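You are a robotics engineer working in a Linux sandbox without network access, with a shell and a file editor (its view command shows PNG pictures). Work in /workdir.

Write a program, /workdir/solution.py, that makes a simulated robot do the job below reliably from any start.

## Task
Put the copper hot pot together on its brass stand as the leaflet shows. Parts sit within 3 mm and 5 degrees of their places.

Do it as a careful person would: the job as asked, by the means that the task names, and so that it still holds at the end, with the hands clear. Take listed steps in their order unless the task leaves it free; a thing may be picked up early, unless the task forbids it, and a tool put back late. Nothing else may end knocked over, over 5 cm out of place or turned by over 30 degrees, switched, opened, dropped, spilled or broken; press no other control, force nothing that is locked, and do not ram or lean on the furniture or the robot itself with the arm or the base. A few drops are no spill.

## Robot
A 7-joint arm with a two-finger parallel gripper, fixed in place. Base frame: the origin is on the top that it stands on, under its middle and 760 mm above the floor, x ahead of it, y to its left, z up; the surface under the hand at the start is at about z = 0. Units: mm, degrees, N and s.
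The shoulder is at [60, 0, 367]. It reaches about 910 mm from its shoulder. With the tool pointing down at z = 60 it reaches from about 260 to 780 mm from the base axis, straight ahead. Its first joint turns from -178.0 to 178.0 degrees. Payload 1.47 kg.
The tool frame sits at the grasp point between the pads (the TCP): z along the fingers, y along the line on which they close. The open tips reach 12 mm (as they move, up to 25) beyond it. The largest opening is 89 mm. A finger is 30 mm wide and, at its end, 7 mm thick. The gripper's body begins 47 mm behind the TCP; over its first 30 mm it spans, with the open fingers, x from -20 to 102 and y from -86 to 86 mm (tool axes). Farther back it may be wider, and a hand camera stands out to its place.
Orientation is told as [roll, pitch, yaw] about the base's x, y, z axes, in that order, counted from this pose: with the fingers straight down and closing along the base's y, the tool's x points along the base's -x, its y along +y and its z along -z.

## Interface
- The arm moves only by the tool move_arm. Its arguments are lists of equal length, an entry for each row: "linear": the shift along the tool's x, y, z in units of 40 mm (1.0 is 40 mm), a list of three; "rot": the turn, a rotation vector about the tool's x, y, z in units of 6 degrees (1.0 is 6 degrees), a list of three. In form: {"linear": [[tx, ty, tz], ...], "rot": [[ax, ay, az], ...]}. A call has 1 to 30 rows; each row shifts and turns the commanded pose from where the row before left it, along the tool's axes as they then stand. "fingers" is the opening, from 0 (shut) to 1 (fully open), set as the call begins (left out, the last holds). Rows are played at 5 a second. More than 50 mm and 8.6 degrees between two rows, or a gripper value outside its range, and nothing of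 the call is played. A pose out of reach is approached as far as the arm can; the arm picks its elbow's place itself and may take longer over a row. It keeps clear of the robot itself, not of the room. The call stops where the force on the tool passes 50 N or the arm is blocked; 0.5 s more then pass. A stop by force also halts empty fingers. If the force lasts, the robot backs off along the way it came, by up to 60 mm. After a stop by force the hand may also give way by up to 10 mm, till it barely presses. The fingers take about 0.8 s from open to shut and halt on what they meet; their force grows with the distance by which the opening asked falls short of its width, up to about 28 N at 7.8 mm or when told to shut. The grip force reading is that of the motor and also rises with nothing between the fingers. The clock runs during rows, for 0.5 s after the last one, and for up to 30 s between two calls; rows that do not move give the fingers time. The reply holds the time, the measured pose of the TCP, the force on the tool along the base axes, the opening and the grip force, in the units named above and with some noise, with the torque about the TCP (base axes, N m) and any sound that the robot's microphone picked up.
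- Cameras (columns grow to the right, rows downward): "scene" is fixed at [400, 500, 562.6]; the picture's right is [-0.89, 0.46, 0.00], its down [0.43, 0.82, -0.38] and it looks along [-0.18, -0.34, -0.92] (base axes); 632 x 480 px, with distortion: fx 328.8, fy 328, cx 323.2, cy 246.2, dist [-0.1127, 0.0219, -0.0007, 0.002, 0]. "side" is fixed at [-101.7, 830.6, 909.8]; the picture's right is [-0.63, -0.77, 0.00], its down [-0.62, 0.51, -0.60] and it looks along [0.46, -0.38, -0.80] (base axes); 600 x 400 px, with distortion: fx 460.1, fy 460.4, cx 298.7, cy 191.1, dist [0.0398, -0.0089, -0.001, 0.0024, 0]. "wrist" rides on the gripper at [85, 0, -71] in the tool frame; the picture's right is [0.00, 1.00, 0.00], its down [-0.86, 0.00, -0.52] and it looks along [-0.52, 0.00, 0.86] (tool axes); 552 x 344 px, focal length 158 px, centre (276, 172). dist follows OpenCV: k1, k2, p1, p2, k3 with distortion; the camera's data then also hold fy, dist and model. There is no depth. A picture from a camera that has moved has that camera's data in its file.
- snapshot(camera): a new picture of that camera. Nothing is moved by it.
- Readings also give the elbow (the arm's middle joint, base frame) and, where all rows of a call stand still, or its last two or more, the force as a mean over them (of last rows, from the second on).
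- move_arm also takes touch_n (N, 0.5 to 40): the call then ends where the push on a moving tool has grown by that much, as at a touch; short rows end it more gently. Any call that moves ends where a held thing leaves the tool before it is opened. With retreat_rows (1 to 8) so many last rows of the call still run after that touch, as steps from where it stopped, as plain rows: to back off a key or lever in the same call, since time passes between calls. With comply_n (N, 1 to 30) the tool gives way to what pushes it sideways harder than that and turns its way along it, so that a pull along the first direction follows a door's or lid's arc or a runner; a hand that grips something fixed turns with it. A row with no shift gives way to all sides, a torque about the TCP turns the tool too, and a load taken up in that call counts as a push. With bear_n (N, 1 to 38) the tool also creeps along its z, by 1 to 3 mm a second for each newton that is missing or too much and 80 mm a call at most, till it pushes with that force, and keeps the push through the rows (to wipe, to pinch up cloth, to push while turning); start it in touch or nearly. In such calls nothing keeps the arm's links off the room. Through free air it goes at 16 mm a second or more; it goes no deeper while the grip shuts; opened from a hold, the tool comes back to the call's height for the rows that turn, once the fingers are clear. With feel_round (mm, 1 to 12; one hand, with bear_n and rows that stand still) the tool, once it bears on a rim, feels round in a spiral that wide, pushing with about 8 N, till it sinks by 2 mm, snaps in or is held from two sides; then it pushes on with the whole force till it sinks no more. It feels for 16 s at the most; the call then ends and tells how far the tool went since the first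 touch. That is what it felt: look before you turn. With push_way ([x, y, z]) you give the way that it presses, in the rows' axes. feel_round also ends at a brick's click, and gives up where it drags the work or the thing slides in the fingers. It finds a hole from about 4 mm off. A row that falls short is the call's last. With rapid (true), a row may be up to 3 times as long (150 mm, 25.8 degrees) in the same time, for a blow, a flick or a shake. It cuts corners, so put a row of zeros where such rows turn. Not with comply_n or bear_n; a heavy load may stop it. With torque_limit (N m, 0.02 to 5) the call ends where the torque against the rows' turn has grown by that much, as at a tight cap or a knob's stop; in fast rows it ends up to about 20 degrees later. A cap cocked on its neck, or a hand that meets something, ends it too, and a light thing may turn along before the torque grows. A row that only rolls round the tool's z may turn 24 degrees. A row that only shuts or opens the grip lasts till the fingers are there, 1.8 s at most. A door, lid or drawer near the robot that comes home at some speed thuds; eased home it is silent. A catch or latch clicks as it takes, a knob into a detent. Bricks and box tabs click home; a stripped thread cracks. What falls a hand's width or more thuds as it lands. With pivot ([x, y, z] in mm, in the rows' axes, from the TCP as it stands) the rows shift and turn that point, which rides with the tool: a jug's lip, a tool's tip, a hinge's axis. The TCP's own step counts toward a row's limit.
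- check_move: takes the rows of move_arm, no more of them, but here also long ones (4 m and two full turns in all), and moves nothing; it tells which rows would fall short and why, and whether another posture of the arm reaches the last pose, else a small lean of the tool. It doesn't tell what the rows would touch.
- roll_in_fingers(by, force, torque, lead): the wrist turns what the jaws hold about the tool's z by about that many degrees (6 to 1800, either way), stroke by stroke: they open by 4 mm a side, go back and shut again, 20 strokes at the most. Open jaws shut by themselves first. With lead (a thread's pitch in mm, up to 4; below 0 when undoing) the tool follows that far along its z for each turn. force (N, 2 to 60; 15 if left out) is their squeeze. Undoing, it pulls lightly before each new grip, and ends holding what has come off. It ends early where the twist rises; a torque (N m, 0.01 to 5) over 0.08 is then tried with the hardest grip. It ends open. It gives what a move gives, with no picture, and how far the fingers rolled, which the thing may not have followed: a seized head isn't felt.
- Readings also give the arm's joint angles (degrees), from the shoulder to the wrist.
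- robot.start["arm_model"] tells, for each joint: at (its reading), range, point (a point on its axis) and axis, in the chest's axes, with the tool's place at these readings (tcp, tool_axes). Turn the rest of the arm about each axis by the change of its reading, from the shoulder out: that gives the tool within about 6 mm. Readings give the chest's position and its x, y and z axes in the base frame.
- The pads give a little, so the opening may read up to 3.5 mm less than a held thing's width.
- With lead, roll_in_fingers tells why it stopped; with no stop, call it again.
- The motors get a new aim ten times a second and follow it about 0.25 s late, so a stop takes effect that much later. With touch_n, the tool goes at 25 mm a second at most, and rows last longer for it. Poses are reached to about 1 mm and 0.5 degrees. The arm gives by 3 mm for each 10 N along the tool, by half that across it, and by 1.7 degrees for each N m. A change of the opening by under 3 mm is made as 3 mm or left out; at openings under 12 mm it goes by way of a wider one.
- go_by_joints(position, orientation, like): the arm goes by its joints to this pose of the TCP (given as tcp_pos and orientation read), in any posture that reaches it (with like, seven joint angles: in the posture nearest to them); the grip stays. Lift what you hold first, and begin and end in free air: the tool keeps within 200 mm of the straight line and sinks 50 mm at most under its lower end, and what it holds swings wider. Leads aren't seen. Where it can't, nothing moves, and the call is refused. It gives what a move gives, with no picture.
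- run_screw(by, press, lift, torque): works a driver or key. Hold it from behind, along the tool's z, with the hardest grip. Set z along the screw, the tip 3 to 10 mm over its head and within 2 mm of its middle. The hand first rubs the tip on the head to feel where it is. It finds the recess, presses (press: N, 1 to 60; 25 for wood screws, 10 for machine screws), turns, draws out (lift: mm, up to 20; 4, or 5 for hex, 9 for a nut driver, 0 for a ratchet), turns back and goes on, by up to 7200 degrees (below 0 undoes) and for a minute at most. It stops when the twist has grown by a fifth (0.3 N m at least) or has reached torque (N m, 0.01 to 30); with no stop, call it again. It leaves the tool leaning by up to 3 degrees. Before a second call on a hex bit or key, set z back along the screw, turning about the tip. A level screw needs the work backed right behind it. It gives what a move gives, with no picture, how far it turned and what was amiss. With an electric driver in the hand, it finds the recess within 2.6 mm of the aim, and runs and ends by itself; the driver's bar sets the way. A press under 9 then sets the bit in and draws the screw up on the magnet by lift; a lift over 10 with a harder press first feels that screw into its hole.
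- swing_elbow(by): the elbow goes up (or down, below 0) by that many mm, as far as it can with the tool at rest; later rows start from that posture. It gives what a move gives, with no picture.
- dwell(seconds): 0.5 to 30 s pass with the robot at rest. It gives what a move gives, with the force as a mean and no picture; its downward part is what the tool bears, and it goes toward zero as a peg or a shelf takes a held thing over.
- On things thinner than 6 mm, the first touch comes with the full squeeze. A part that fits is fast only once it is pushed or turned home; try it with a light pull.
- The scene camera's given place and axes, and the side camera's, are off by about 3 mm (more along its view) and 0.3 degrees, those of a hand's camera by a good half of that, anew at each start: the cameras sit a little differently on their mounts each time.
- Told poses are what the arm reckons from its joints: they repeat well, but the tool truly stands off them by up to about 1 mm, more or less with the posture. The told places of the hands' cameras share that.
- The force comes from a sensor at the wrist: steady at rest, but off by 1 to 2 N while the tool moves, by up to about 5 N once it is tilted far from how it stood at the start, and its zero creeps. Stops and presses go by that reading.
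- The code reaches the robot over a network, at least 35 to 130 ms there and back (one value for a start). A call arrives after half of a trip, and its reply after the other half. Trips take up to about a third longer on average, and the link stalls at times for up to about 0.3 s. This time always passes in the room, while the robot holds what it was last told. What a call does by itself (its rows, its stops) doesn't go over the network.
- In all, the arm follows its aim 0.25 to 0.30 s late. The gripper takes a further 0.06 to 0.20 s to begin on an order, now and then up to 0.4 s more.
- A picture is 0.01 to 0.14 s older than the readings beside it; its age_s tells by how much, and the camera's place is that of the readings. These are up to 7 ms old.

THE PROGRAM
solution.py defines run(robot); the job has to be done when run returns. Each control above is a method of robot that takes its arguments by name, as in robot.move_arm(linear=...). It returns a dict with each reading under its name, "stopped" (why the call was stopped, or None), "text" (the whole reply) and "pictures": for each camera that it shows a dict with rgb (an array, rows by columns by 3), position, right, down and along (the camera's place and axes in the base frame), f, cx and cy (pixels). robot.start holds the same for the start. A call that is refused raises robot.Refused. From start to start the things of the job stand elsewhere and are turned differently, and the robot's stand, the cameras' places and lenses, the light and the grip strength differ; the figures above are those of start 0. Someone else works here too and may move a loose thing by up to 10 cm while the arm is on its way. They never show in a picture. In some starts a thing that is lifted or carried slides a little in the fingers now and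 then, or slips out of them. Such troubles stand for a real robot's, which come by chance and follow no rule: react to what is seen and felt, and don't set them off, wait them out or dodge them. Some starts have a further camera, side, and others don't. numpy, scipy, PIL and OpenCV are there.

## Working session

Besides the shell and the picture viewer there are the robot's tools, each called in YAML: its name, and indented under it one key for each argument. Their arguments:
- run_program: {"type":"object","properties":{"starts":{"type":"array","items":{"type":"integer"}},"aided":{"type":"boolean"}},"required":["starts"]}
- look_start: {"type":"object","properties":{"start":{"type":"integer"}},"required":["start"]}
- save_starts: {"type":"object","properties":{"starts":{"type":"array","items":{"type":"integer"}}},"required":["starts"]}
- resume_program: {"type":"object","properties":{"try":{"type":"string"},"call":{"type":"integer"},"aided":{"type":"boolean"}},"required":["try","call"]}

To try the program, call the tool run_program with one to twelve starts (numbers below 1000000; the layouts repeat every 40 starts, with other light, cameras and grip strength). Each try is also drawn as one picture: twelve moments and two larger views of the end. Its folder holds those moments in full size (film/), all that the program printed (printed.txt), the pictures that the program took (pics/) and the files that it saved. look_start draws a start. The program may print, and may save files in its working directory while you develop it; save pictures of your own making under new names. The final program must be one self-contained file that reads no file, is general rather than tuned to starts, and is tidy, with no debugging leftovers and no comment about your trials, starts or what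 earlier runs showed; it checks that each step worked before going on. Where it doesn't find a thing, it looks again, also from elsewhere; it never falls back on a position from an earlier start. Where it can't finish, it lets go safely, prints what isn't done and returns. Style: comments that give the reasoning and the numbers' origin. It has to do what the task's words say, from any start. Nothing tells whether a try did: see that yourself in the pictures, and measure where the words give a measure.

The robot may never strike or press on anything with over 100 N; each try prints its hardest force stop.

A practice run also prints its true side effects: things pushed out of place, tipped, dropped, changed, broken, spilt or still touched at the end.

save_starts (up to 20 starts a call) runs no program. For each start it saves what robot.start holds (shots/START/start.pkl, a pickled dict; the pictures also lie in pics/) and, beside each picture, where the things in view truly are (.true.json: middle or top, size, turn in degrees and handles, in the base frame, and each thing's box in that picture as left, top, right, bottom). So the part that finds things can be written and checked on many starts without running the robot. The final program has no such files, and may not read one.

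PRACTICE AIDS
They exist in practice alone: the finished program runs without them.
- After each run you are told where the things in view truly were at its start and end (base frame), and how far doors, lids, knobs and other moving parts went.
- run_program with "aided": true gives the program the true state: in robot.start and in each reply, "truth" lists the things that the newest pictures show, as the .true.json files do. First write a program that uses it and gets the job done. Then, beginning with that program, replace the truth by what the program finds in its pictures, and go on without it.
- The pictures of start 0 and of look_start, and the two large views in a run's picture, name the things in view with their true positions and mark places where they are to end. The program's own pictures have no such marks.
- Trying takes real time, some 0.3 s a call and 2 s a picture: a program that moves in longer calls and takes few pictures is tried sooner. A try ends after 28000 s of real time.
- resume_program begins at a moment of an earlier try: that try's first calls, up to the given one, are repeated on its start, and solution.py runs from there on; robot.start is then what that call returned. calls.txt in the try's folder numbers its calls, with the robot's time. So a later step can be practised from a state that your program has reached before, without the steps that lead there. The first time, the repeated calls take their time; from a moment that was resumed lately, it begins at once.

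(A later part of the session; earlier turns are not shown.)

```bash
cd /workdir; wc -l src/*.py; cat src/a_geometry.py src/b_shapes.py src/c_things.py
```

```text
  106 src/a_geometry.py
  137 src/b_shapes.py
  109 src/c_things.py
  275 src/d_vision.py
  127 src/e_arm.py
  144 src/f_scene.py
  163 src/g_plan.py
  383 src/h_job.py
 1444 total
import collections
import copy
import functools
import itertools

import cv2
import numpy as np
from scipy import ndimage
from scipy.spatial import KDTree
from scipy.spatial.transform import Rotation

# ---------------------------------------------------------------- geometry
# Lengths are in mm and angles in degrees. A pose is a 4 x 4 matrix.

X, Y, Z = np.eye(3)


def pose(place=(0, 0, 0), axes=np.eye(3)):
    result = np.eye(4)
    result[:3, :3], result[:3, 3] = axes, place
    return result


def turn(vector, about=(0, 0, 0)):
    """The turn by a rotation vector about a point."""
    axes = Rotation.from_rotvec(vector, degrees=True).as_matrix()
    return pose(about - axes @ about, axes)


def raised(p, height):
    return pose(height * Z) @ p


def inverse(p):
    return pose(-p[:3, :3].T @ p[:3, 3], p[:3, :3].T)


def moved(p, points):
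    return points @ p[:3, :3].T + p[:3, 3]


def nudged(p, change, about):
    """A pose shifted by change[:3] and turned by change[3:] about a point."""
    return pose(change[:3]) @ turn(change[3:], about) @ p


def turn_between(a, b):
    return Rotation.from_matrix(b[:3, :3] @ a[:3, :3].T).as_rotvec(degrees=True)


def unspun(p, like):
    """A pose turned about its own z till it is as near to another as it gets."""
    own = inverse(p) @ like
    return p @ turn(heading((own[0, 0] + own[1, 1], own[1, 0] - own[0, 1])) * Z)


def apart(a, b):
    return norm(a[:3, 3] - b[:3, 3])


def norm(vectors):
    return np.linalg.norm(vectors, axis=-1)


def unit(vectors):
    return vectors / (norm(vectors)[..., None] + 1e-9)


def heading(vector):
    return np.degrees(np.arctan2(vector[1], vector[0]))


def toward(angle):
    """The level unit vector with this heading."""
    angle = np.radians(angle)
    return np.stack([np.cos(angle), np.sin(angle), 0 * angle], -1)


def wrapped(angle, period=360):
    return (angle + period / 2) % period - period / 2


def tilt(p):
    return np.degrees(np.arccos(np.clip(p[2, 2], -1, 1)))


def grid(*ranges):
    return np.stack(np.meshgrid(*ranges, indexing="ij"), -1).reshape(-1, len(ranges)).astype(float)


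def square(centre, reach, pitch):
    """Places on the table round a centre."""
    span = np.arange(-reach, reach, pitch)
    return grid(span + centre[0], span + centre[1], [0])


def few(rows, most):
    return rows[::len(rows) // most + 1]


def along(a, b, spacing):
    """Points spread evenly between two points."""
    count = int(norm(b - a) / spacing) + 1
    return a + (np.arange(count)[:, None] + 0.5) / count * (b - a)


# ------------------------------------------------------------------ shapes

class Solid:
    """A body of one colour, made from a flat outline that runs anticlockwise.

    A corner with a third entry is too blunt or too hidden to show in a picture.
    """
    CELL, MARGIN = 0.5, 30

    def __init__(self, colour, outline, at=pose()):
        self.colour, self.at = colour, at
        self.corners = np.array([corner[:2] for corner in outline], float)
        self.sharp = [len(corner) == 2 for corner in outline]
        self.sides = list(zip(self.corners, np.roll(self.corners, -1, 0)))

    def tabulate(self, sides):
        """Tables the signed distance to the outline, so that it is one look-up later."""
        self.low = self.corners.min(0) - self.MARGIN
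        xs, ys = (np.arange(a, b + self.MARGIN, self.CELL) for a, b in zip(self.low, self.corners.max(0)))
        cells = grid(xs, ys)
        nearest, inside = np.inf, False
        for a, b in sides:
            share = np.clip((cells - a) @ (b - a) / norm(b - a) ** 2, 0, 1)
            nearest = np.minimum(nearest, norm(cells - a - share[:, None] * (b - a)))
            level = (a[1] > cells[:, 1]) != (b[1] > cells[:, 1])
            inside ^= level & (cells[:, 0] < a[0] + (cells[:, 1] - a[1]) * (b[0] - a[0]) / (b[1] - a[1] + 1e-9))
        self.table = np.where(inside, -nearest, nearest).reshape(len(xs), len(ys))

    def flat_distance(self, u, v):
        u, v = (u - self.low[0]) / self.CELL, (v - self.low[1]) / self.CELL
        i, j = np.clip(u, 0, self.table.shape[0] - 1), np.clip(v, 0, self.table.shape[1] - 1)
        return self.table[(i + 0.5).astype(int), (j + 0.5).astype(int)] + self.CELL * np.hypot(u - i, v - j)


class Turned(Solid):
    """An outline in (radius, z), turned about z."""

    def __init__(self, colour, outline, at=pose()):
        super().__init__(colour, outline, at)
        self.sides = [(a, b) for a, b in self.sides if a[0] + b[0] > 0]
        self.tabulate(self.sides)
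        self.skin = np.concatenate([self.circle(*p, 4) for a, b in self.sides for p in along(a, b, 4)])

    @staticmethod
    def circle(radius, z, spacing):
        count = int(2 * np.pi * radius / spacing) + 1
        return radius * toward((np.arange(count) + 0.5) * 360 / count) + z * Z

    def distance(self, points):
        return self.flat_distance(np.hypot(points[..., 0], points[..., 1]), points[..., 2])

    def edges(self, eye, spacing):
        """Points and directions on the creases, and on the contours as seen from the eye."""
        for (radius, z), sharp in zip(self.corners, self.sharp):
            if sharp and radius > 0:
                points = self.circle(radius, z, spacing)
                yield points, np.cross(Z, points)
        for (r0, z0), (r1, z1) in self.sides:
            if abs(z1 - z0) > 5:
                cosine = (r0 + (r1 - r0) * (eye[2] - z0) / (z1 - z0)) / (norm(eye[:2]) + 1e-9)
                for side in (-1, 1) if abs(cosine) < 1 else ():
                    out = toward(heading(eye) + side * np.degrees(np.arccos(cosine)))
                    a, b = r0 * out + z0 * Z, r1 * out + z1 * Z
                    yield along(a, b, spacing), b - a


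class Plate(Solid):
    """An outline in (x, z) with a thickness along y."""

    def __init__(self, colour, outline, thickness, at=pose()):
        super().__init__(colour, outline, at)
        self.half = thickness / 2
        self.tabulate(self.sides)
        low, high = self.corners.min(0), self.corners.max(0)
        spans = (low[0], high[0]), (-self.half, self.half), (low[1], high[1])
        points = grid(*(np.linspace(a, b, int((b - a) / 4) + 2) for a, b in spans))
        self.skin = points[abs(self.distance(points)) < 0.5]

    def distance(self, points):
        flat, across = self.flat_distance(points[..., 0], points[..., 2]), abs(points[..., 1]) - self.half
        return np.where((flat > 0) & (across > 0), np.hypot(flat, across), np.maximum(flat, across))

    def edges(self, eye, spacing):
        for (x0, z0), (x1, z1) in self.sides:
            a, b, half = x0 * X + z0 * Z, x1 * X + z1 * Z, self.half * Y
            for start, end in (a - half, b - half), (a + half, b + half), (a - half, a + half):
                yield along(start, end, spacing), end - start


class Shape:
    """A thing's solids. Its origin is the middle of its underside, with z up."""

    def __init__(self, *solids):
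        self.solids, self.round = solids, all(isinstance(s, Turned) and not s.at[:3, 3].any() for s in solids)
        fitted = len(solids) > 1 and not self.round and not solids[0].at[:3, 3].any()
        self.body, self.fittings = (Shape(solids[0]), Shape(*solids[1:])) if fitted else (self, None)
        self.skin = np.concatenate([moved(s.at, s.skin) for s in solids])
        self.colours = np.concatenate([[s.colour] * len(s.skin) for s in solids])
        self.sample = np.random.default_rng(0).permutation(len(self.skin))[:300]
        self.height, self.radius = self.skin[:, 2].max(), norm(self.skin[:, :2]).max()
        self.middle = Z * self.height / 2
        self.bound = norm(self.skin - self.middle).max()

    def distance(self, at, points, limit=30):
        """Signed distance of points from the thing at that pose, told up to a limit."""
        result = np.full(points.shape[:-1], float(limit))
        offsets = points - moved(at, self.middle)
        near = np.einsum("...i,...i", offsets, offsets) < (self.bound + limit) ** 2
        if near.any():
            each = [s.distance(moved(inverse(at @ s.at), points[near])) for s in self.solids]
            result[near] = np.minimum(np.min(each, 0), limit)
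        return result

    def grounded(self, at):
        """The thing turned as in that pose, on the table with its middle over the origin."""
        return pose(-np.r_[moved(at, self.middle)[:2], moved(at, self.skin)[:, 2].min()]) @ at

    def top(self, at):
        """The points of the skin that face up."""
        skin = moved(at, self.skin[self.sample])
        return skin[self.distance(at, skin + 3 * Z) > 1.5]

    def stances(self, tilts, pitch=15):
        """The grounded poses at these tilts, at every heading that makes a difference."""
        return [self.grounded(turn(angle * Z) @ turn(slant * X)) for slant in tilts
                for angle in ([0] if self.body.round and slant % 180 == 0 else range(0, 360, pitch))]

    def edges(self, at, eye, spacing):
        points, directions = [], []
        for solid in self.solids:
            frame = at @ solid.at
            for some, direction in solid.edges(moved(inverse(frame), eye), spacing):
                points.append(moved(frame, some))
                directions.append(np.broadcast_to(unit(direction) @ frame[:3, :3].T, some.shape))
        return np.concatenate(points), np.concatenate(directions)


def box(colour, x0, x1, y0, y1, z0, z1):
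    return Plate(colour, [(x0, z0), (x1, z0), (x1, z1), (x0, z1)], y1 - y0, pose(Y * (y0 + y1) / 2))


def twice(solid):
    """A solid and its twin half a turn round."""
    twin = copy.copy(solid)
    twin.at = turn(180 * Z) @ solid.at
    return solid, twin


# The kit's dimensions, measured in close pictures of it and with the fingers.
DULL = None
DIVIDER = Shape(Plate("steel", [(-26, 0), (14, 0), (26, 16.5), (26, 41), (-26, 41)], 3))
SHAPES = {
    "stand": Shape(Turned("brass", [
        (0, 0), (77.5, 0, DULL), (77.5, 3), (60.5, 8), (61, 54, DULL), (64, 54, DULL), (64, 58), (58.3, 58),
        (57.5, 8), (26, 8, DULL), (26, 15, DULL), (24, 15), (23, 8, DULL), (0, 8)])),
    "cup": Shape(
        Turned("steel", [(0, 0), (20, 0, DULL), (22, 1.5), (21.6, 30), (20.6, 26, DULL), (0, 26)]),
        Turned("pink", [(0, 26), (20.6, 26, DULL), (20.6, 28), (0, 28)])),
    "ring": Shape(Turned("black", [
        (23, 0), (26, 0), (26, 10.6), (15, 11), (15, 20), (11.5, 20), (11.5, 8), (23, 8, DULL)])),
    "pot": Shape(
        Turned("copper", [
            (53, 0, DULL), (56, 0), (56, 8, DULL), (67, 8, DULL), (79, 26, DULL), (80, 56, DULL), (84.4, 60),
            (77.5, 60), (76.5, 28, DULL), (66, 11.5), (23, 12), (21.3, 100), (17.5, 100, DULL),
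            (17.5, 112, DULL), (15, 112), (20, 8, DULL), (53, 8, DULL)]),
        *twice(Plate("brass", [
            (15, 80), (20, 80), (20, 97), (14, 103), (-14, 103), (-20, 97), (-20, 80), (-15, 80), (-15, 94),
            (-11, 98), (11, 98), (15, 94)], 2, pose(48 * Z) @ turn(90 * X)))),
    "first divider": DIVIDER,
    "second divider": DIVIDER,
    "lid": Shape(
        Turned("copper", [
            (72, 0, DULL), (75, 0), (76, 6, DULL), (82.2, 7.8), (26.8, 23.4), (27, 37), (23, 37),
            (23, 21, DULL), (72, 6, DULL)]),
        *twice(Turned("brass", [
            (0, 15), (3.5, 15, DULL), (3.5, 24, DULL), (7, 25, DULL), (7, 32), (0, 33)], pose(55 * X)))),
    "flue": Shape(Turned("brass", [(19.7, 0), (23, 0), (19, 66), (15.2, 66)])),
    "cap": Shape(
        Turned("copper", [(0, 0), (13, 0), (13.5, 8, DULL), (21, 8, DULL), (21, 10.5), (7.2, 15.3), (0, 15.3)]),
        Turned("black", [(0, 14), (7.5, 14, DULL), (7.5, 28.5), (0, 30)])),
    "rack": Shape(box("wood", -37.5, 37.5, -45, 45, 0, 18)),
    "leaflet": Shape(Plate("paper", [(-97, 1), (-94, 0), (58, 264), (55, 265)], 420, turn(90 * Z))),
    "pedestal": Shape(box("black", -150, 145, -140, 235, 0, 100)),  # the plate that the arm stands on
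}

# A grip: the width there, how low on the part the fingers may reach, and how much higher than
# that a leaning pad's edge may cross the part's axis (a third of the band that can be held).
Grip = collections.namedtuple("Grip", "width low rise")
# A step of the leaflet: what the part goes on, where on that, how deep it goes in, after what turn
# it looks the same again, the tilts at which it can rest on the table, its grips, the best first,
# and the width and height of the waist by which it is picked up when it has fallen over.
Step = collections.namedtuple("Step", "base seat depth period tilts grips waist")
ROUND = 15  # a round part is tried at every 15 degrees
STEPS = {
    "cup": Step("stand", 8 * Z, 7, ROUND, (0, 90, 180), [Grip(43.6, 12, 6), Grip(43.6, 4, 9)], (43.6, 18)),
    "ring": Step("cup", 22 * Z, 8, ROUND, (0, 90, 180), [Grip(51.2, 2.5, 2.5)], (51.2, 5)),
    "pot": Step("stand", 50 * Z, 8, 180, (0,), [Grip(45.6, 58, 12), Grip(44.8, 70, 10)], (44, 85)),
    "first divider": Step("pot", (50, 0, 12), 110, 360, (0, 90, -90), [Grip(3, 22, 7)], (52, 31)),
    "second divider": Step("pot", (50, 0, 12), 110, 360, (0, 90, -90), [Grip(3, 22, 7)], (52, 31)),
    "lid": Step("pot", 54.5 * Z, 37, 180, (0,), [Grip(53, 25.5, 4)], (53, 33)),
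    "flue": Step("pot", 100 * Z, 12, ROUND, (0, 93.5, 180), [Grip(43.7, 14, 15), Grip(41.5, 34, 10)], (42.5, 31)),
    "cap": Step("flue", 58 * Z, 8, ROUND, (0, 124, 180), [Grip(16, 16, 4), Grip(42, 3, 2)], (42, 9)),
}
DIVIDERS = "first divider", "second divider"

# ------------------------------------------------------------ hand and arm

OPEN = 89


def tip(gap):
    """How far the finger tips reach beyond the TCP: they swing on links 55 mm long."""
    return np.sqrt(55 ** 2 - (gap / 2 - 9) ** 2) - 29.7


def hand_blocks(gap):
    """The hand as blocks, each spanned between two sections (x0, x1, y0, y1, z) in the tool's axes."""
    y, z = gap / 2, tip(gap)
    finger = [
        [(-16, 16, y, y + 7, z), (-16, 16, y, y + 7, z - 9)],
        [(-16, 16, y, y + 13, z - 9), (-16, 16, y, y + 14, z - 41)],
        [(-15, 15, y + 3, y + 19, z - 41), (-15, 15, y + 3, y + 22, z - 50)],
        [(-15, 15, y + 3, y + 19, z - 50), (-15, 15, 12, 36, -76)],
        [(-9, 9, y + 8, y + 22, z - 45), (-9, 9, y + 20, 0.8 * y + 51, z - 69)],
        [(-9, 9, y + 20, 0.8 * y + 51, z - 69), (-9, 9, 30, 0.7 * y + 55, -90)]]
    body = [
        [(-20, 20, -40, 40, -47), (-33, 33, -52, 52, -80)],
        [(-55, 33, -52, 52, -80), (-55, 37, -52, 52, -150)],
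        [(-40, 40, -50, 50, -150), (-40, 40, -50, 50, -210)],
        [(74, 112, -15, 15, -66), (74, 112, -15, 15, -108)],  # the camera
        [(74, 112, -10, 10, -108), (30, 60, -10, 10, -135)]]  # its strut
    return finger + [[(a, b, -d, -c, e) for a, b, c, d, e in block] for block in finger], body


@functools.cache
def hand_points(gap):
    """Points all over the hand; close together on the fingers, which come nearest to things."""
    points = []
    for blocks, spacing in zip(hand_blocks(gap), (6, 14)):
        for first, last in np.array(blocks):
            for x0, x1, y0, y1, z in np.linspace(first, last, int(abs(last[4] - first[4]) / spacing) + 2):
                xs, ys = (np.linspace(a, b, int((b - a) / spacing) + 2) for a, b in ((x0, x1), (y0, y1)))
                points += [grid(xs, [y0, y1], [z]), grid([x0, x1], ys[1:-1], [z])]
    return np.concatenate(points)
```

```bash
cd /workdir; cat src/d_vision.py src/e_arm.py
```

```text
# ------------------------------------------------------------------ seeing
# A thing is found by its colour, and then placed exactly by laying the edges of its shape
# on those of the picture. `others` is always a list of (shape, pose) that may hide it.

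COLOURS = ["brass", "copper", "pink", "wood", "black", "paper", "steel", "glint"]


def ramp(value, zero, one):
    return np.clip((value - zero) / (one - zero), 0, 1)


def surroundings(layer):
    return cv2.resize(ndimage.median_filter(layer[::6, ::6], 15), layer.shape[::-1])


def likeness(rgb):
    """How much each pixel looks like each of the COLOURS, by ratios that shade doesn't change.

    The bounds lie between the clusters that the materials form under all the lights.
    """
    red, green, blue = cv2.split(np.log(cv2.GaussianBlur(rgb, (0, 0), 1) + 12))
    a, b, bright, white = red - green, green - blue, red - np.median(red), np.minimum(red, blue)
    # Black iron has nearly the table's hue, so it is told by being less green than the table round it.
    table = surroundings(np.where(b > -0.05, -0.35, a))
    pink = ramp(a, 0.05, 0.2) * ramp(b, -0.05, -0.15)
    grey = ramp(a, -0.25, -0.15) * ramp(a, 0.15, 0.08) * ramp(b, 0.1, 0.03)
    return np.dstack([
        ramp(b - a, 0.1, 0.25) * ramp(b, -0.1, 0.05),
        ramp(a - b, 0, 0.08) * ramp(a, 0.03, 0.18) * ramp(b, -0.15, -0.03),
        pink,
        ramp(abs(b - a - 0.06), 0.2, 0.1) * ramp(b, -0.05, 0.03) * ramp(a, 0.3, 0.23),
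        ramp(a - table, 0.03, 0.12) * ramp(b, 0.1, 0) * ramp(a, 0.3, 0.15) * ramp(bright, 0.6, 0.3),
        grey * ramp(bright, 0.3, 0.6),
        1 - 2 * pink,  # steel mirrors any colour, but is never mistaken for the fuel
        (grey * ramp(bright, 0, 0.3) + ramp(white - surroundings(white), 0.03, 0.2)) / 2])  # steel that faces up


class View:
    """A picture made ready for matching. The hulls are sets of points round what the robot hides in it."""

    def __init__(self, picture, hulls, mount=pose()):
        self.told = pose(picture["position"], np.transpose([picture[k] for k in ("right", "down", "along")]))
        self.focal = np.array([picture["f"], picture.get("fy", picture["f"])])
        self.centre, self.lens = np.array([picture["cx"], picture["cy"]]) - 0.5, picture.get("dist")
        self.remount(mount)
        rgb = np.asarray(picture["rgb"], np.float32)
        self.colours = likeness(rgb)
        opposed = np.float32([[0.33, 0.34, 0.33], [0.7, 0, -0.7], [0.5, -1, 0.5]])
        self.image = np.log(cv2.GaussianBlur(rgb, (0, 0), 0.6) + 40) @ opposed.T
        # Each pixel's edge direction as a doubled angle: of length 1 on a clear edge and 0 in the grain.
        down, right = np.gradient(self.image, axis=(0, 1))
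        xx, xy, yy = (cv2.GaussianBlur(p.sum(2), (0, 0), 0.8) for p in (right * right, right * down, down * down))
        self.slant = np.dstack([xx - yy, 2 * xy]) / (xx + yy + 3 * np.median(xx + yy))[..., None]
        self.broad_slant = cv2.GaussianBlur(self.slant, (0, 0), 1.5)
        self.open = np.zeros(rgb.shape[:2], bool)
        self.open[3:-3, 3:-3] = True
        for hull in hulls:
            self.open &= ~self.cover(hull)

    def remount(self, mount):
        self.camera = self.told @ mount
        self.eye = self.camera[:3, 3]

    def project(self, points):
        seen = (points - self.eye) @ self.camera[:3, :3]
        flat = seen[..., :2] / np.maximum(seen[..., 2:], 1)
        if self.lens is not None:
            k1, k2, p1, p2, k3 = self.lens
            square = np.minimum((flat ** 2).sum(-1, keepdims=True), 2.5)  # the model folds back beyond the picture
            flat = (flat * (1 + square * (k1 + square * (k2 + square * k3)))
                    + 2 * flat * np.clip(flat @ (p2, p1), -0.1, 0.1)[..., None] + square * (p2, p1))
        return flat * self.focal + self.centre

    def cover(self, points):
        """The pixels within the points' hull, and two more all round."""
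        mask = np.zeros(self.open.shape, np.uint8)
        points = points[(points - self.eye) @ self.camera[:3, 2] > 10]
        if len(points):
            cv2.fillConvexPoly(mask, cv2.convexHull(self.project(points).round().astype(np.int32)), 1)
        return cv2.dilate(mask, np.ones((5, 5))) > 0

    def read(self, layer, points):
        pixels = np.clip(self.project(points) + 0.5, 0, np.array(layer.shape[1::-1]) - 1).astype(int)
        return layer[pixels[..., 1], pixels[..., 0]]

    def clear(self, points, things):
        """Which points have a line of sight to the camera past these things."""
        clear, ahead = np.ones(len(points), bool), unit(self.eye - points)
        for shape, at in things:
            middle = moved(at, shape.middle) - points
            close = clear & (norm(np.cross(ahead, middle)) < shape.bound)
            steps = np.arange(-shape.bound, shape.bound, 2) + (ahead * middle).sum(1)[close, None]
            rays = points[close, None] + ahead[close, None] * np.maximum(steps, 1.5)[..., None]
            clear[close] = shape.distance(at, rays, 1).min(1) > -0.5
        return clear

    def outline(self, shape, at, others, spacing=None):
        """The edge points that show, their normals in the picture, and their share of an open view."""
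        pixel = norm(moved(at, shape.middle) - self.eye) / self.focal[0]
        points, directions = shape.edges(at, self.eye, spacing or max(min(2 * pixel, 4), shape.bound / 20))
        keep = self.clear(points, [(shape, at)])
        count = keep.sum()
        keep &= self.read(self.open, points)
        keep[keep] = self.clear(points[keep], others)
        return points[keep], self.normals(points[keep], directions[keep]), keep.sum() / (count + 1)

    def normals(self, points, directions):
        return unit(self.project(points + 0.1 * directions) - self.project(points))[..., ::-1] * (1, -1)

    def agreement(self, slant, points, normals):
        """1 where the picture has an edge with this normal at each point, 0 for chance."""
        x, y = np.moveaxis(normals, -1, 0)
        doubled = np.stack([x * x - y * y, 2 * x * y], -1)
        return (self.read(slant, points) * doubled).sum((-1, -2)) / (x.shape[-1] + 1)

    def nearest_edges(self, points, normals, reach):
        """For each point the best edge within reach along its normal, to a part of a pixel, and its weight."""
        pixels, steps = self.project(points), np.arange(-reach - 1, reach + 1.1, 0.25)
        lines = (pixels[:, None] + normals[:, None] * steps[:, None]).astype(np.float32)
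        values = cv2.remap(self.image, lines, None, cv2.INTER_CUBIC, borderMode=cv2.BORDER_REPLICATE)
        slope, steps = norm(values[:, 4:] - values[:, :-4]), steps[3:-3]
        before, here, after = slope[:, :-2], slope[:, 1:-1], slope[:, 2:]
        merit = (here > before) * (here >= after) * here * np.exp(-(steps / reach) ** 2)
        best = np.arange(len(points)), merit.argmax(1)
        before, here, after = before[best], here[best], after[best]
        offset = steps[best[1]] + 0.125 * np.clip((before - after) / (before - 2 * here + after - 1e-9), -1, 1)
        return pixels + normals * offset[:, None], (merit[best] > 0) * here ** 2 / (here ** 2 + 0.06 ** 2)

    def other_edges(self, things):
        """The broad slant of the edges that these things don't account for."""
        known = np.zeros_like(self.slant)
        for shape, at in things:
            points, normals, _ = self.outline(shape, at, things, 2)
            for pixel, (x, y) in zip(self.project(points).round().astype(int), normals):
                cv2.circle(known, pixel, 2, (x * x - y * y, 2 * x * y), -1)
        return cv2.GaussianBlur(self.slant * ((self.slant * known).sum(2, keepdims=True) < 0.5), (0, 0), 1.5)

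    def other_colours(self, things):
        """The colours that these things don't account for; nothing of the leaflet's drawings counts."""
        layers = self.colours * self.open[..., None]
        for shape, at in things:
            for solid in shape.solids:
                layer = slice(None) if solid.colour == "paper" else COLOURS.index(solid.colour)
                layers[self.cover(moved(at @ solid.at, solid.skin[::5])), layer] = 0
        return layers


def quality(shape, at, views, others):
    """How well the pictures show this thing at this pose: 0.45 to 0.9 where it is so."""
    total = weight = 0
    skin, colours = moved(at, shape.skin[shape.sample]), shape.colours[shape.sample]
    for view in views:
        points, normals, share = view.outline(shape, at, others)
        seen = view.read(view.open, skin) & view.clear(skin, [(shape, at)] + others)
        telling = seen & (colours != "steel")
        if share > 0.2 and seen.any():
            alike = view.read(view.colours, skin)[np.arange(len(skin)), [COLOURS.index(c) for c in colours]]
            colour = alike[telling if telling.sum() > 10 else seen].mean()
            total += share * view.agreement(view.slant, points, normals) * ramp(colour, 0, 0.5)
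            weight += share
    return total / max(weight, 0.5)


def align(sightings, y, reaches):
    """Lays outlines on the pictures' edges, which it seeks within each of the reaches in turn.

    sightings(y) lists (view, shape, pose, others) for the unknowns y. These are counted in their
    own expected spread, so that what the pictures don't tell goes to zero.
    """
    for reach in reaches:
        marks = []
        for index, (view, shape, at, others) in enumerate(sightings(y)):
            points, normals, _ = view.outline(shape, at, others)
            if len(points):
                marks.append((index, moved(inverse(at), points), normals, *view.nearest_edges(points, normals, reach)))
        if not marks:
            break

        def misfit(y):
            now = sightings(y)
            return np.concatenate([((now[i][0].project(moved(now[i][2], own)) - found) * normals).sum(1)
                                   for i, own, normals, found, _ in marks])

        errors, change, ones = misfit(y), 0 * y, np.eye(len(y))
        slopes = np.array([(misfit(y + 0.01 * step) - errors) / 0.01 for step in ones])
        for trust in np.geomspace(reach, reach / 4, 5):  # far-off edges count for less and less
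            weights = np.concatenate([m[4] for m in marks]) / (1 + ((errors + change @ slopes) / trust) ** 2)
            change = -np.linalg.solve(slopes * weights @ slopes.T + ones, slopes @ (weights * errors) + y)
        y = y + change
    return y


def fit(shape, at, views, others, slack, axes=np.eye(3), trials=1200):
    """The pose near `at` that suits the pictures best; slack is how far it may shift and turn in these axes."""
    spread, y = np.kron(np.eye(2), axes) * slack, np.zeros(6)

    def placed(y):
        return nudged(at, spread @ y, moved(at, shape.middle))

    for scale in 1, 0.3:
        steps = scale * np.r_[[0 * y], np.random.default_rng(0).uniform(-1, 1, (trials, 6))]
        shifts, turns = np.split(steps @ spread.T, 2, axis=1)
        turns = Rotation.from_rotvec(-turns, degrees=True).as_matrix()
        middle, merit = moved(placed(y), shape.middle), -0.003 * norm(steps)
        for view in views:
            points, normals, share = view.outline(shape, placed(y), others)
            points = (few(points, 120) - middle) @ turns + middle + shifts[:, None]
            merit += share * view.agreement(view.broad_slant if scale == 1 else view.slant, points, few(normals, 120))
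        y = y + steps[merit.argmax()]
    return placed(align(lambda y: [(view, shape, placed(y), others) for view in views], y, (3, 2, 1.5)))


def face(shape, at, views, others):
    """Turns the pot or the lid about its axis to where its handles or knobs are seen; leaves other things."""
    if not shape.fittings:
        return at
    others = others + [(shape.body, at)]
    return max((at @ turn(angle * Z) for angle in range(-90, 90, 3)),
               key=lambda choice: quality(shape.fittings, choice, views, others))


def peaks(merit, shape, stances, places, count):
    """The best few poses of a table of merits by place and stance, none close to a better one."""
    best = []
    while len(best) < count and merit.max(initial=0) > 0.1:
        i, j = np.unravel_index(merit.argmax(), merit.shape)
        best.append(pose(places[i]) @ stances[j])
        alike = [norm(turn_between(stance, stances[j])) < 40 for stance in stances]
        merit[np.ix_(norm(places - places[i]) < 0.4 * shape.bound, alike)] = 0
    return best


def guess_by_colour(shape, stances, places, views, others):
    """Of each stance shifted to each place, those with most of the thing's colour on it and least round it."""
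    skin, colours = shape.skin[shape.sample], shape.colours[shape.sample]
    colour = next(solid.colour for solid in shape.solids if solid.colour != "steel")
    skin = skin[colours == colour][:50]
    layers = [(view, view.other_colours(others)[..., COLOURS.index(colour)]) for view in views]
    middles = places + moved(stances[0], skin.mean(0))
    places = places[sum(view.read(cv2.blur(layer, (15, 15)), middles) for view, layer in layers) > 0.15]
    merit = np.zeros((len(places), len(stances)))
    for j, stance in enumerate(stances):
        for sign, points in (1, skin), (-1, 1.7 * skin - 0.7 * skin.mean(0)):
            points = places[:, None] + moved(stance, points)
            merit[:, j] += sign * sum(view.read(layer, points).mean(-1) for view, layer in layers)
    return peaks(merit, shape, stances, places, 5)


def guess_by_edges(shape, stances, places, views, others):
    """Of each stance shifted to each place, those that lie best on edges and have the thing's colour on top. Slow."""
    merit, colour = np.zeros((len(places), len(stances))), COLOURS.index(shape.solids[0].colour.replace("steel", "glint"))
    tiles = (places - places.min(0)) // (3 * shape.bound)  # within a tile the thing looks much the same
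    tops = [few(shape.top(stance), 12) for stance in stances]
    for view in views:
        slant, shown = view.other_edges(others), view.clear(places + shape.bound * Z, others)
        for tile in np.unique(tiles[shown], axis=0):
            within = shown & (tiles == tile).all(1)
            centre, some = places[within].mean(0), places[within, None]
            for j, stance in enumerate(stances):
                points, normals, share = view.outline(shape.body, pose(centre) @ stance, [])
                merit[within, j] += (share * view.agreement(slant, few(points, 50) - centre + some, few(normals, 50))
                                     * (0.5 + view.read(view.colours[..., colour], tops[j] + some).mean(1)))
    return peaks(merit, shape, stances, places, 10)


def edge_heading(views, inside, roughly):
    """The heading of the table's edge that lies to the right when one looks roughly along it from inside."""
    headings = roughly + np.arange(-40, 40, 0.5)
    ahead = toward(headings)[:, None, None]
    points = inside + np.cross(ahead, Z) * np.arange(90, 450, 4)[:, None, None] + ahead * np.arange(-400, 400, 20)[:, None]
    merit = sum(view.agreement(view.broad_slant * view.open[..., None], points, view.normals(points, ahead))
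                for view in views)
    return headings[merit.max(1).argmax()]


# ------------------------------------------------------------------ moving

BALL = unit(np.array([p for p in grid(*[range(-2, 3)] * 3) if abs(p).max() == 2]))


class Setback(Exception):
    """A step didn't work; the text says what was seen or felt."""


def hand(azimuth, lean=0):
    """The tool's axes with the camera's side toward the azimuth, and the fingers leaning that way."""
    return turn(azimuth * Z) @ turn(-lean * Y) @ turn(180 * X)


def between(a, b, step, turn_step):
    """Poses on the straight way from a (left out) to b."""
    change = np.r_[b[:3, 3] - a[:3, 3], turn_between(a, b)]
    count = int(max(norm(change[:3]) / step, norm(change[3:]) / turn_step)) + 1
    return [nudged(a, change * (i + 1) / count, a[:3, 3]) for i in range(count)]


class Arm:
    """Moves the tool through poses in the base frame, and knows what the joints allow."""

    def __init__(self, robot):
        self.robot, self.reading = robot, robot.start
        model, chest = robot.start["arm_model"], np.array(robot.start["chest position"])
        self.zero, self.axes, self.pivots = np.array(model["at"]), np.array(model["axis"]), model["point"] + chest
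        self.end = pose(model["tcp"] + chest, np.transpose(model["tool_axes"]))
        self.foot = self.pivots[0] * (1, 1, 0)
        self.limits = np.array(model["range"]) + (12, -12)
        self.limits[3] = 42, 175  # the elbow: short of stretched, where it whips round

    @property
    def tool(self):
        axes = Rotation.from_euler("xyz", self.reading["orientation"], degrees=True).as_matrix()
        return pose(self.reading["tcp_pos"], axes * (-1, 1, -1))

    @property
    def gap(self):
        return self.reading["finger_gap"]

    def azimuth(self, place):
        return heading(place - self.foot)

    def links(self, angles):
        """For rows of joint angles: the tool's poses, and each joint's point and axis."""
        frames, points, axes = np.tile(np.eye(4), (len(angles), 1, 1)), [], []
        for pivot, axis, change in zip(self.pivots, self.axes, (angles - self.zero).T):
            points.append(frames[:, :3, :3] @ pivot + frames[:, :3, 3])
            axes.append(frames[:, :3, :3] @ axis)
            frames[:, :3, :3] = frames[:, :3, :3] @ Rotation.from_rotvec(np.outer(change, axis), degrees=True).as_matrix()
            frames[:, :3, 3] = points[-1] - frames[:, :3, :3] @ pivot
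        return frames @ self.end, np.stack(points, 1), np.stack(axes, 1)

    def postures(self, tools):
        """Joint angles with the elbow up for each tool pose, and whether they reach it."""
        tools = np.array(tools)
        first = heading((tools[:, :3, 3] - self.foot).T)
        angles = np.tile([0.0, 20, 0, 110, 0, 45, 0], (len(tools), 1))
        angles[:, 0], angles[:, 6] = first, wrapped(first - 90 - heading(tools[:, :3, 1].T))
        for _ in range(30):
            now, points, axes = self.links(angles)
            twist = Rotation.from_matrix(tools[:, :3, :3] @ now[:, :3, :3].transpose(0, 2, 1)).as_rotvec()
            error = np.c_[tools[:, :3, 3] - now[:, :3, 3], 200 * twist]
            effect = np.dstack([np.cross(axes, now[:, None, :3, 3] - points), 200 * axes])
            effect[:, 2] = 0  # the third joint would swing the elbow sideways
            step = np.linalg.solve(effect @ effect.transpose(0, 2, 1) + 20 * np.eye(7), effect @ error[..., None])[..., 0]
            angles += np.degrees(step / np.maximum(1, abs(step).max(1, keepdims=True) / 0.3))
            if norm(error).max() < 0.5:
                break
        return angles, (norm(error) < 0.5) & ((angles > self.limits[:, 0]) & (angles < self.limits[:, 1])).all(1)

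    def underside(self, angles):
        """For rows of joint angles, points under the forearm and the wrist, taken as 60 mm in radius."""
        joints = self.links(angles)[1]
        middles = np.concatenate([np.linspace(joints[:, 3], joints[:, 4], 6, axis=1), joints[:, 6:]], 1)
        return (middles[:, :, None] + 60 * BALL[BALL[:, 2] <= 0]).reshape(len(angles), -1, 3)

    def hulls(self, camera):
        """Sets of points round the pieces of the robot that a camera sees."""
        if camera == "wrist":  # the fingers, and the gripper's body across the foot of the picture
            blocks = hand_blocks(self.gap)[0] + [[(-20, 28, -200, 200, -47), (-20, 28, -200, 200, -80)]]
            return [moved(self.tool, np.concatenate([grid(s[:2], s[2:4], s[4:]) for s in block])) for block in blocks]
        joints = [*self.links(np.array([self.reading["joint angles"]]))[1][0], self.tool[:3, 3]]
        return [np.r_[a + 80 * BALL, b + 80 * BALL] for a, b in zip([self.foot] + joints, joints)]

    def play(self, poses, **options):
        """Runs through the poses, one a row. Tells whether a touch ended it; any other stop is a Setback."""
        poses = [*poses, poses[-1]]  # a row at rest lets the arm settle
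        for start in range(0, len(poses), 30):
            some = [self.tool] + poses[start:start + 30]  # from the measured pose, so that no error adds up
            steps = [inverse(a) @ b for a, b in zip(some, some[1:])]
            self.reading = self.robot.move_arm(linear=[(s[:3, 3] / 40).tolist() for s in steps],
                                               rot=[(turn_between(pose(), s) / 6).tolist() for s in steps], **options)
            stopped = self.reading["stopped"]
            if stopped and "as was asked" in stopped:
                return True
            if stopped or apart(self.tool, some[-1]) > 10:
                raise Setback((stopped or "the arm fell short").split(": ", 1)[-1].split(";")[0])
        return False

    def go(self, *way, step=25, **options):
        """Goes straight from pose to pose, in rows of at most `step` mm and 7.5 degrees."""
        fine = [p for a, b in zip((self.tool,) + way, way) for p in between(a, b, step / 5, 1.5)]
        rows = [self.tool]
        for now, following in zip(fine, fine[1:]):
            if apart(rows[-1], following) > step or norm(turn_between(rows[-1], following)) > 7.5:
                rows.append(now)
        return self.play(rows[1:] + fine[-1:], **options)

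    def press(self, poses, force, **options):
        """Pushes straight down, at first at rest so that the force builds up, and then through the poses."""
        poses = [self.tool] * 8 + few(poses[::-1], 21)[::-1]  # one call, as the next would undo its creep
        self.play(poses, bear_n=force, push_way=(-self.tool[2, :3]).tolist(), **options)

    def fingers(self, gap):
        self.play([self.tool], fingers=min(gap / OPEN, 1))

    def swing_to(self, goal):
        """Goes by the joints, which also brings the elbow up. Only for use high above everything."""
        orientation = Rotation.from_matrix(goal[:3, :3] * (-1, 1, -1)).as_euler("xyz", degrees=True)
        self.reading = self.robot.go_by_joints(position=goal[:3, 3].tolist(), orientation=orientation.tolist(),
                                               like=self.postures([goal])[0][0].tolist())
        self.play([self.tool])
```

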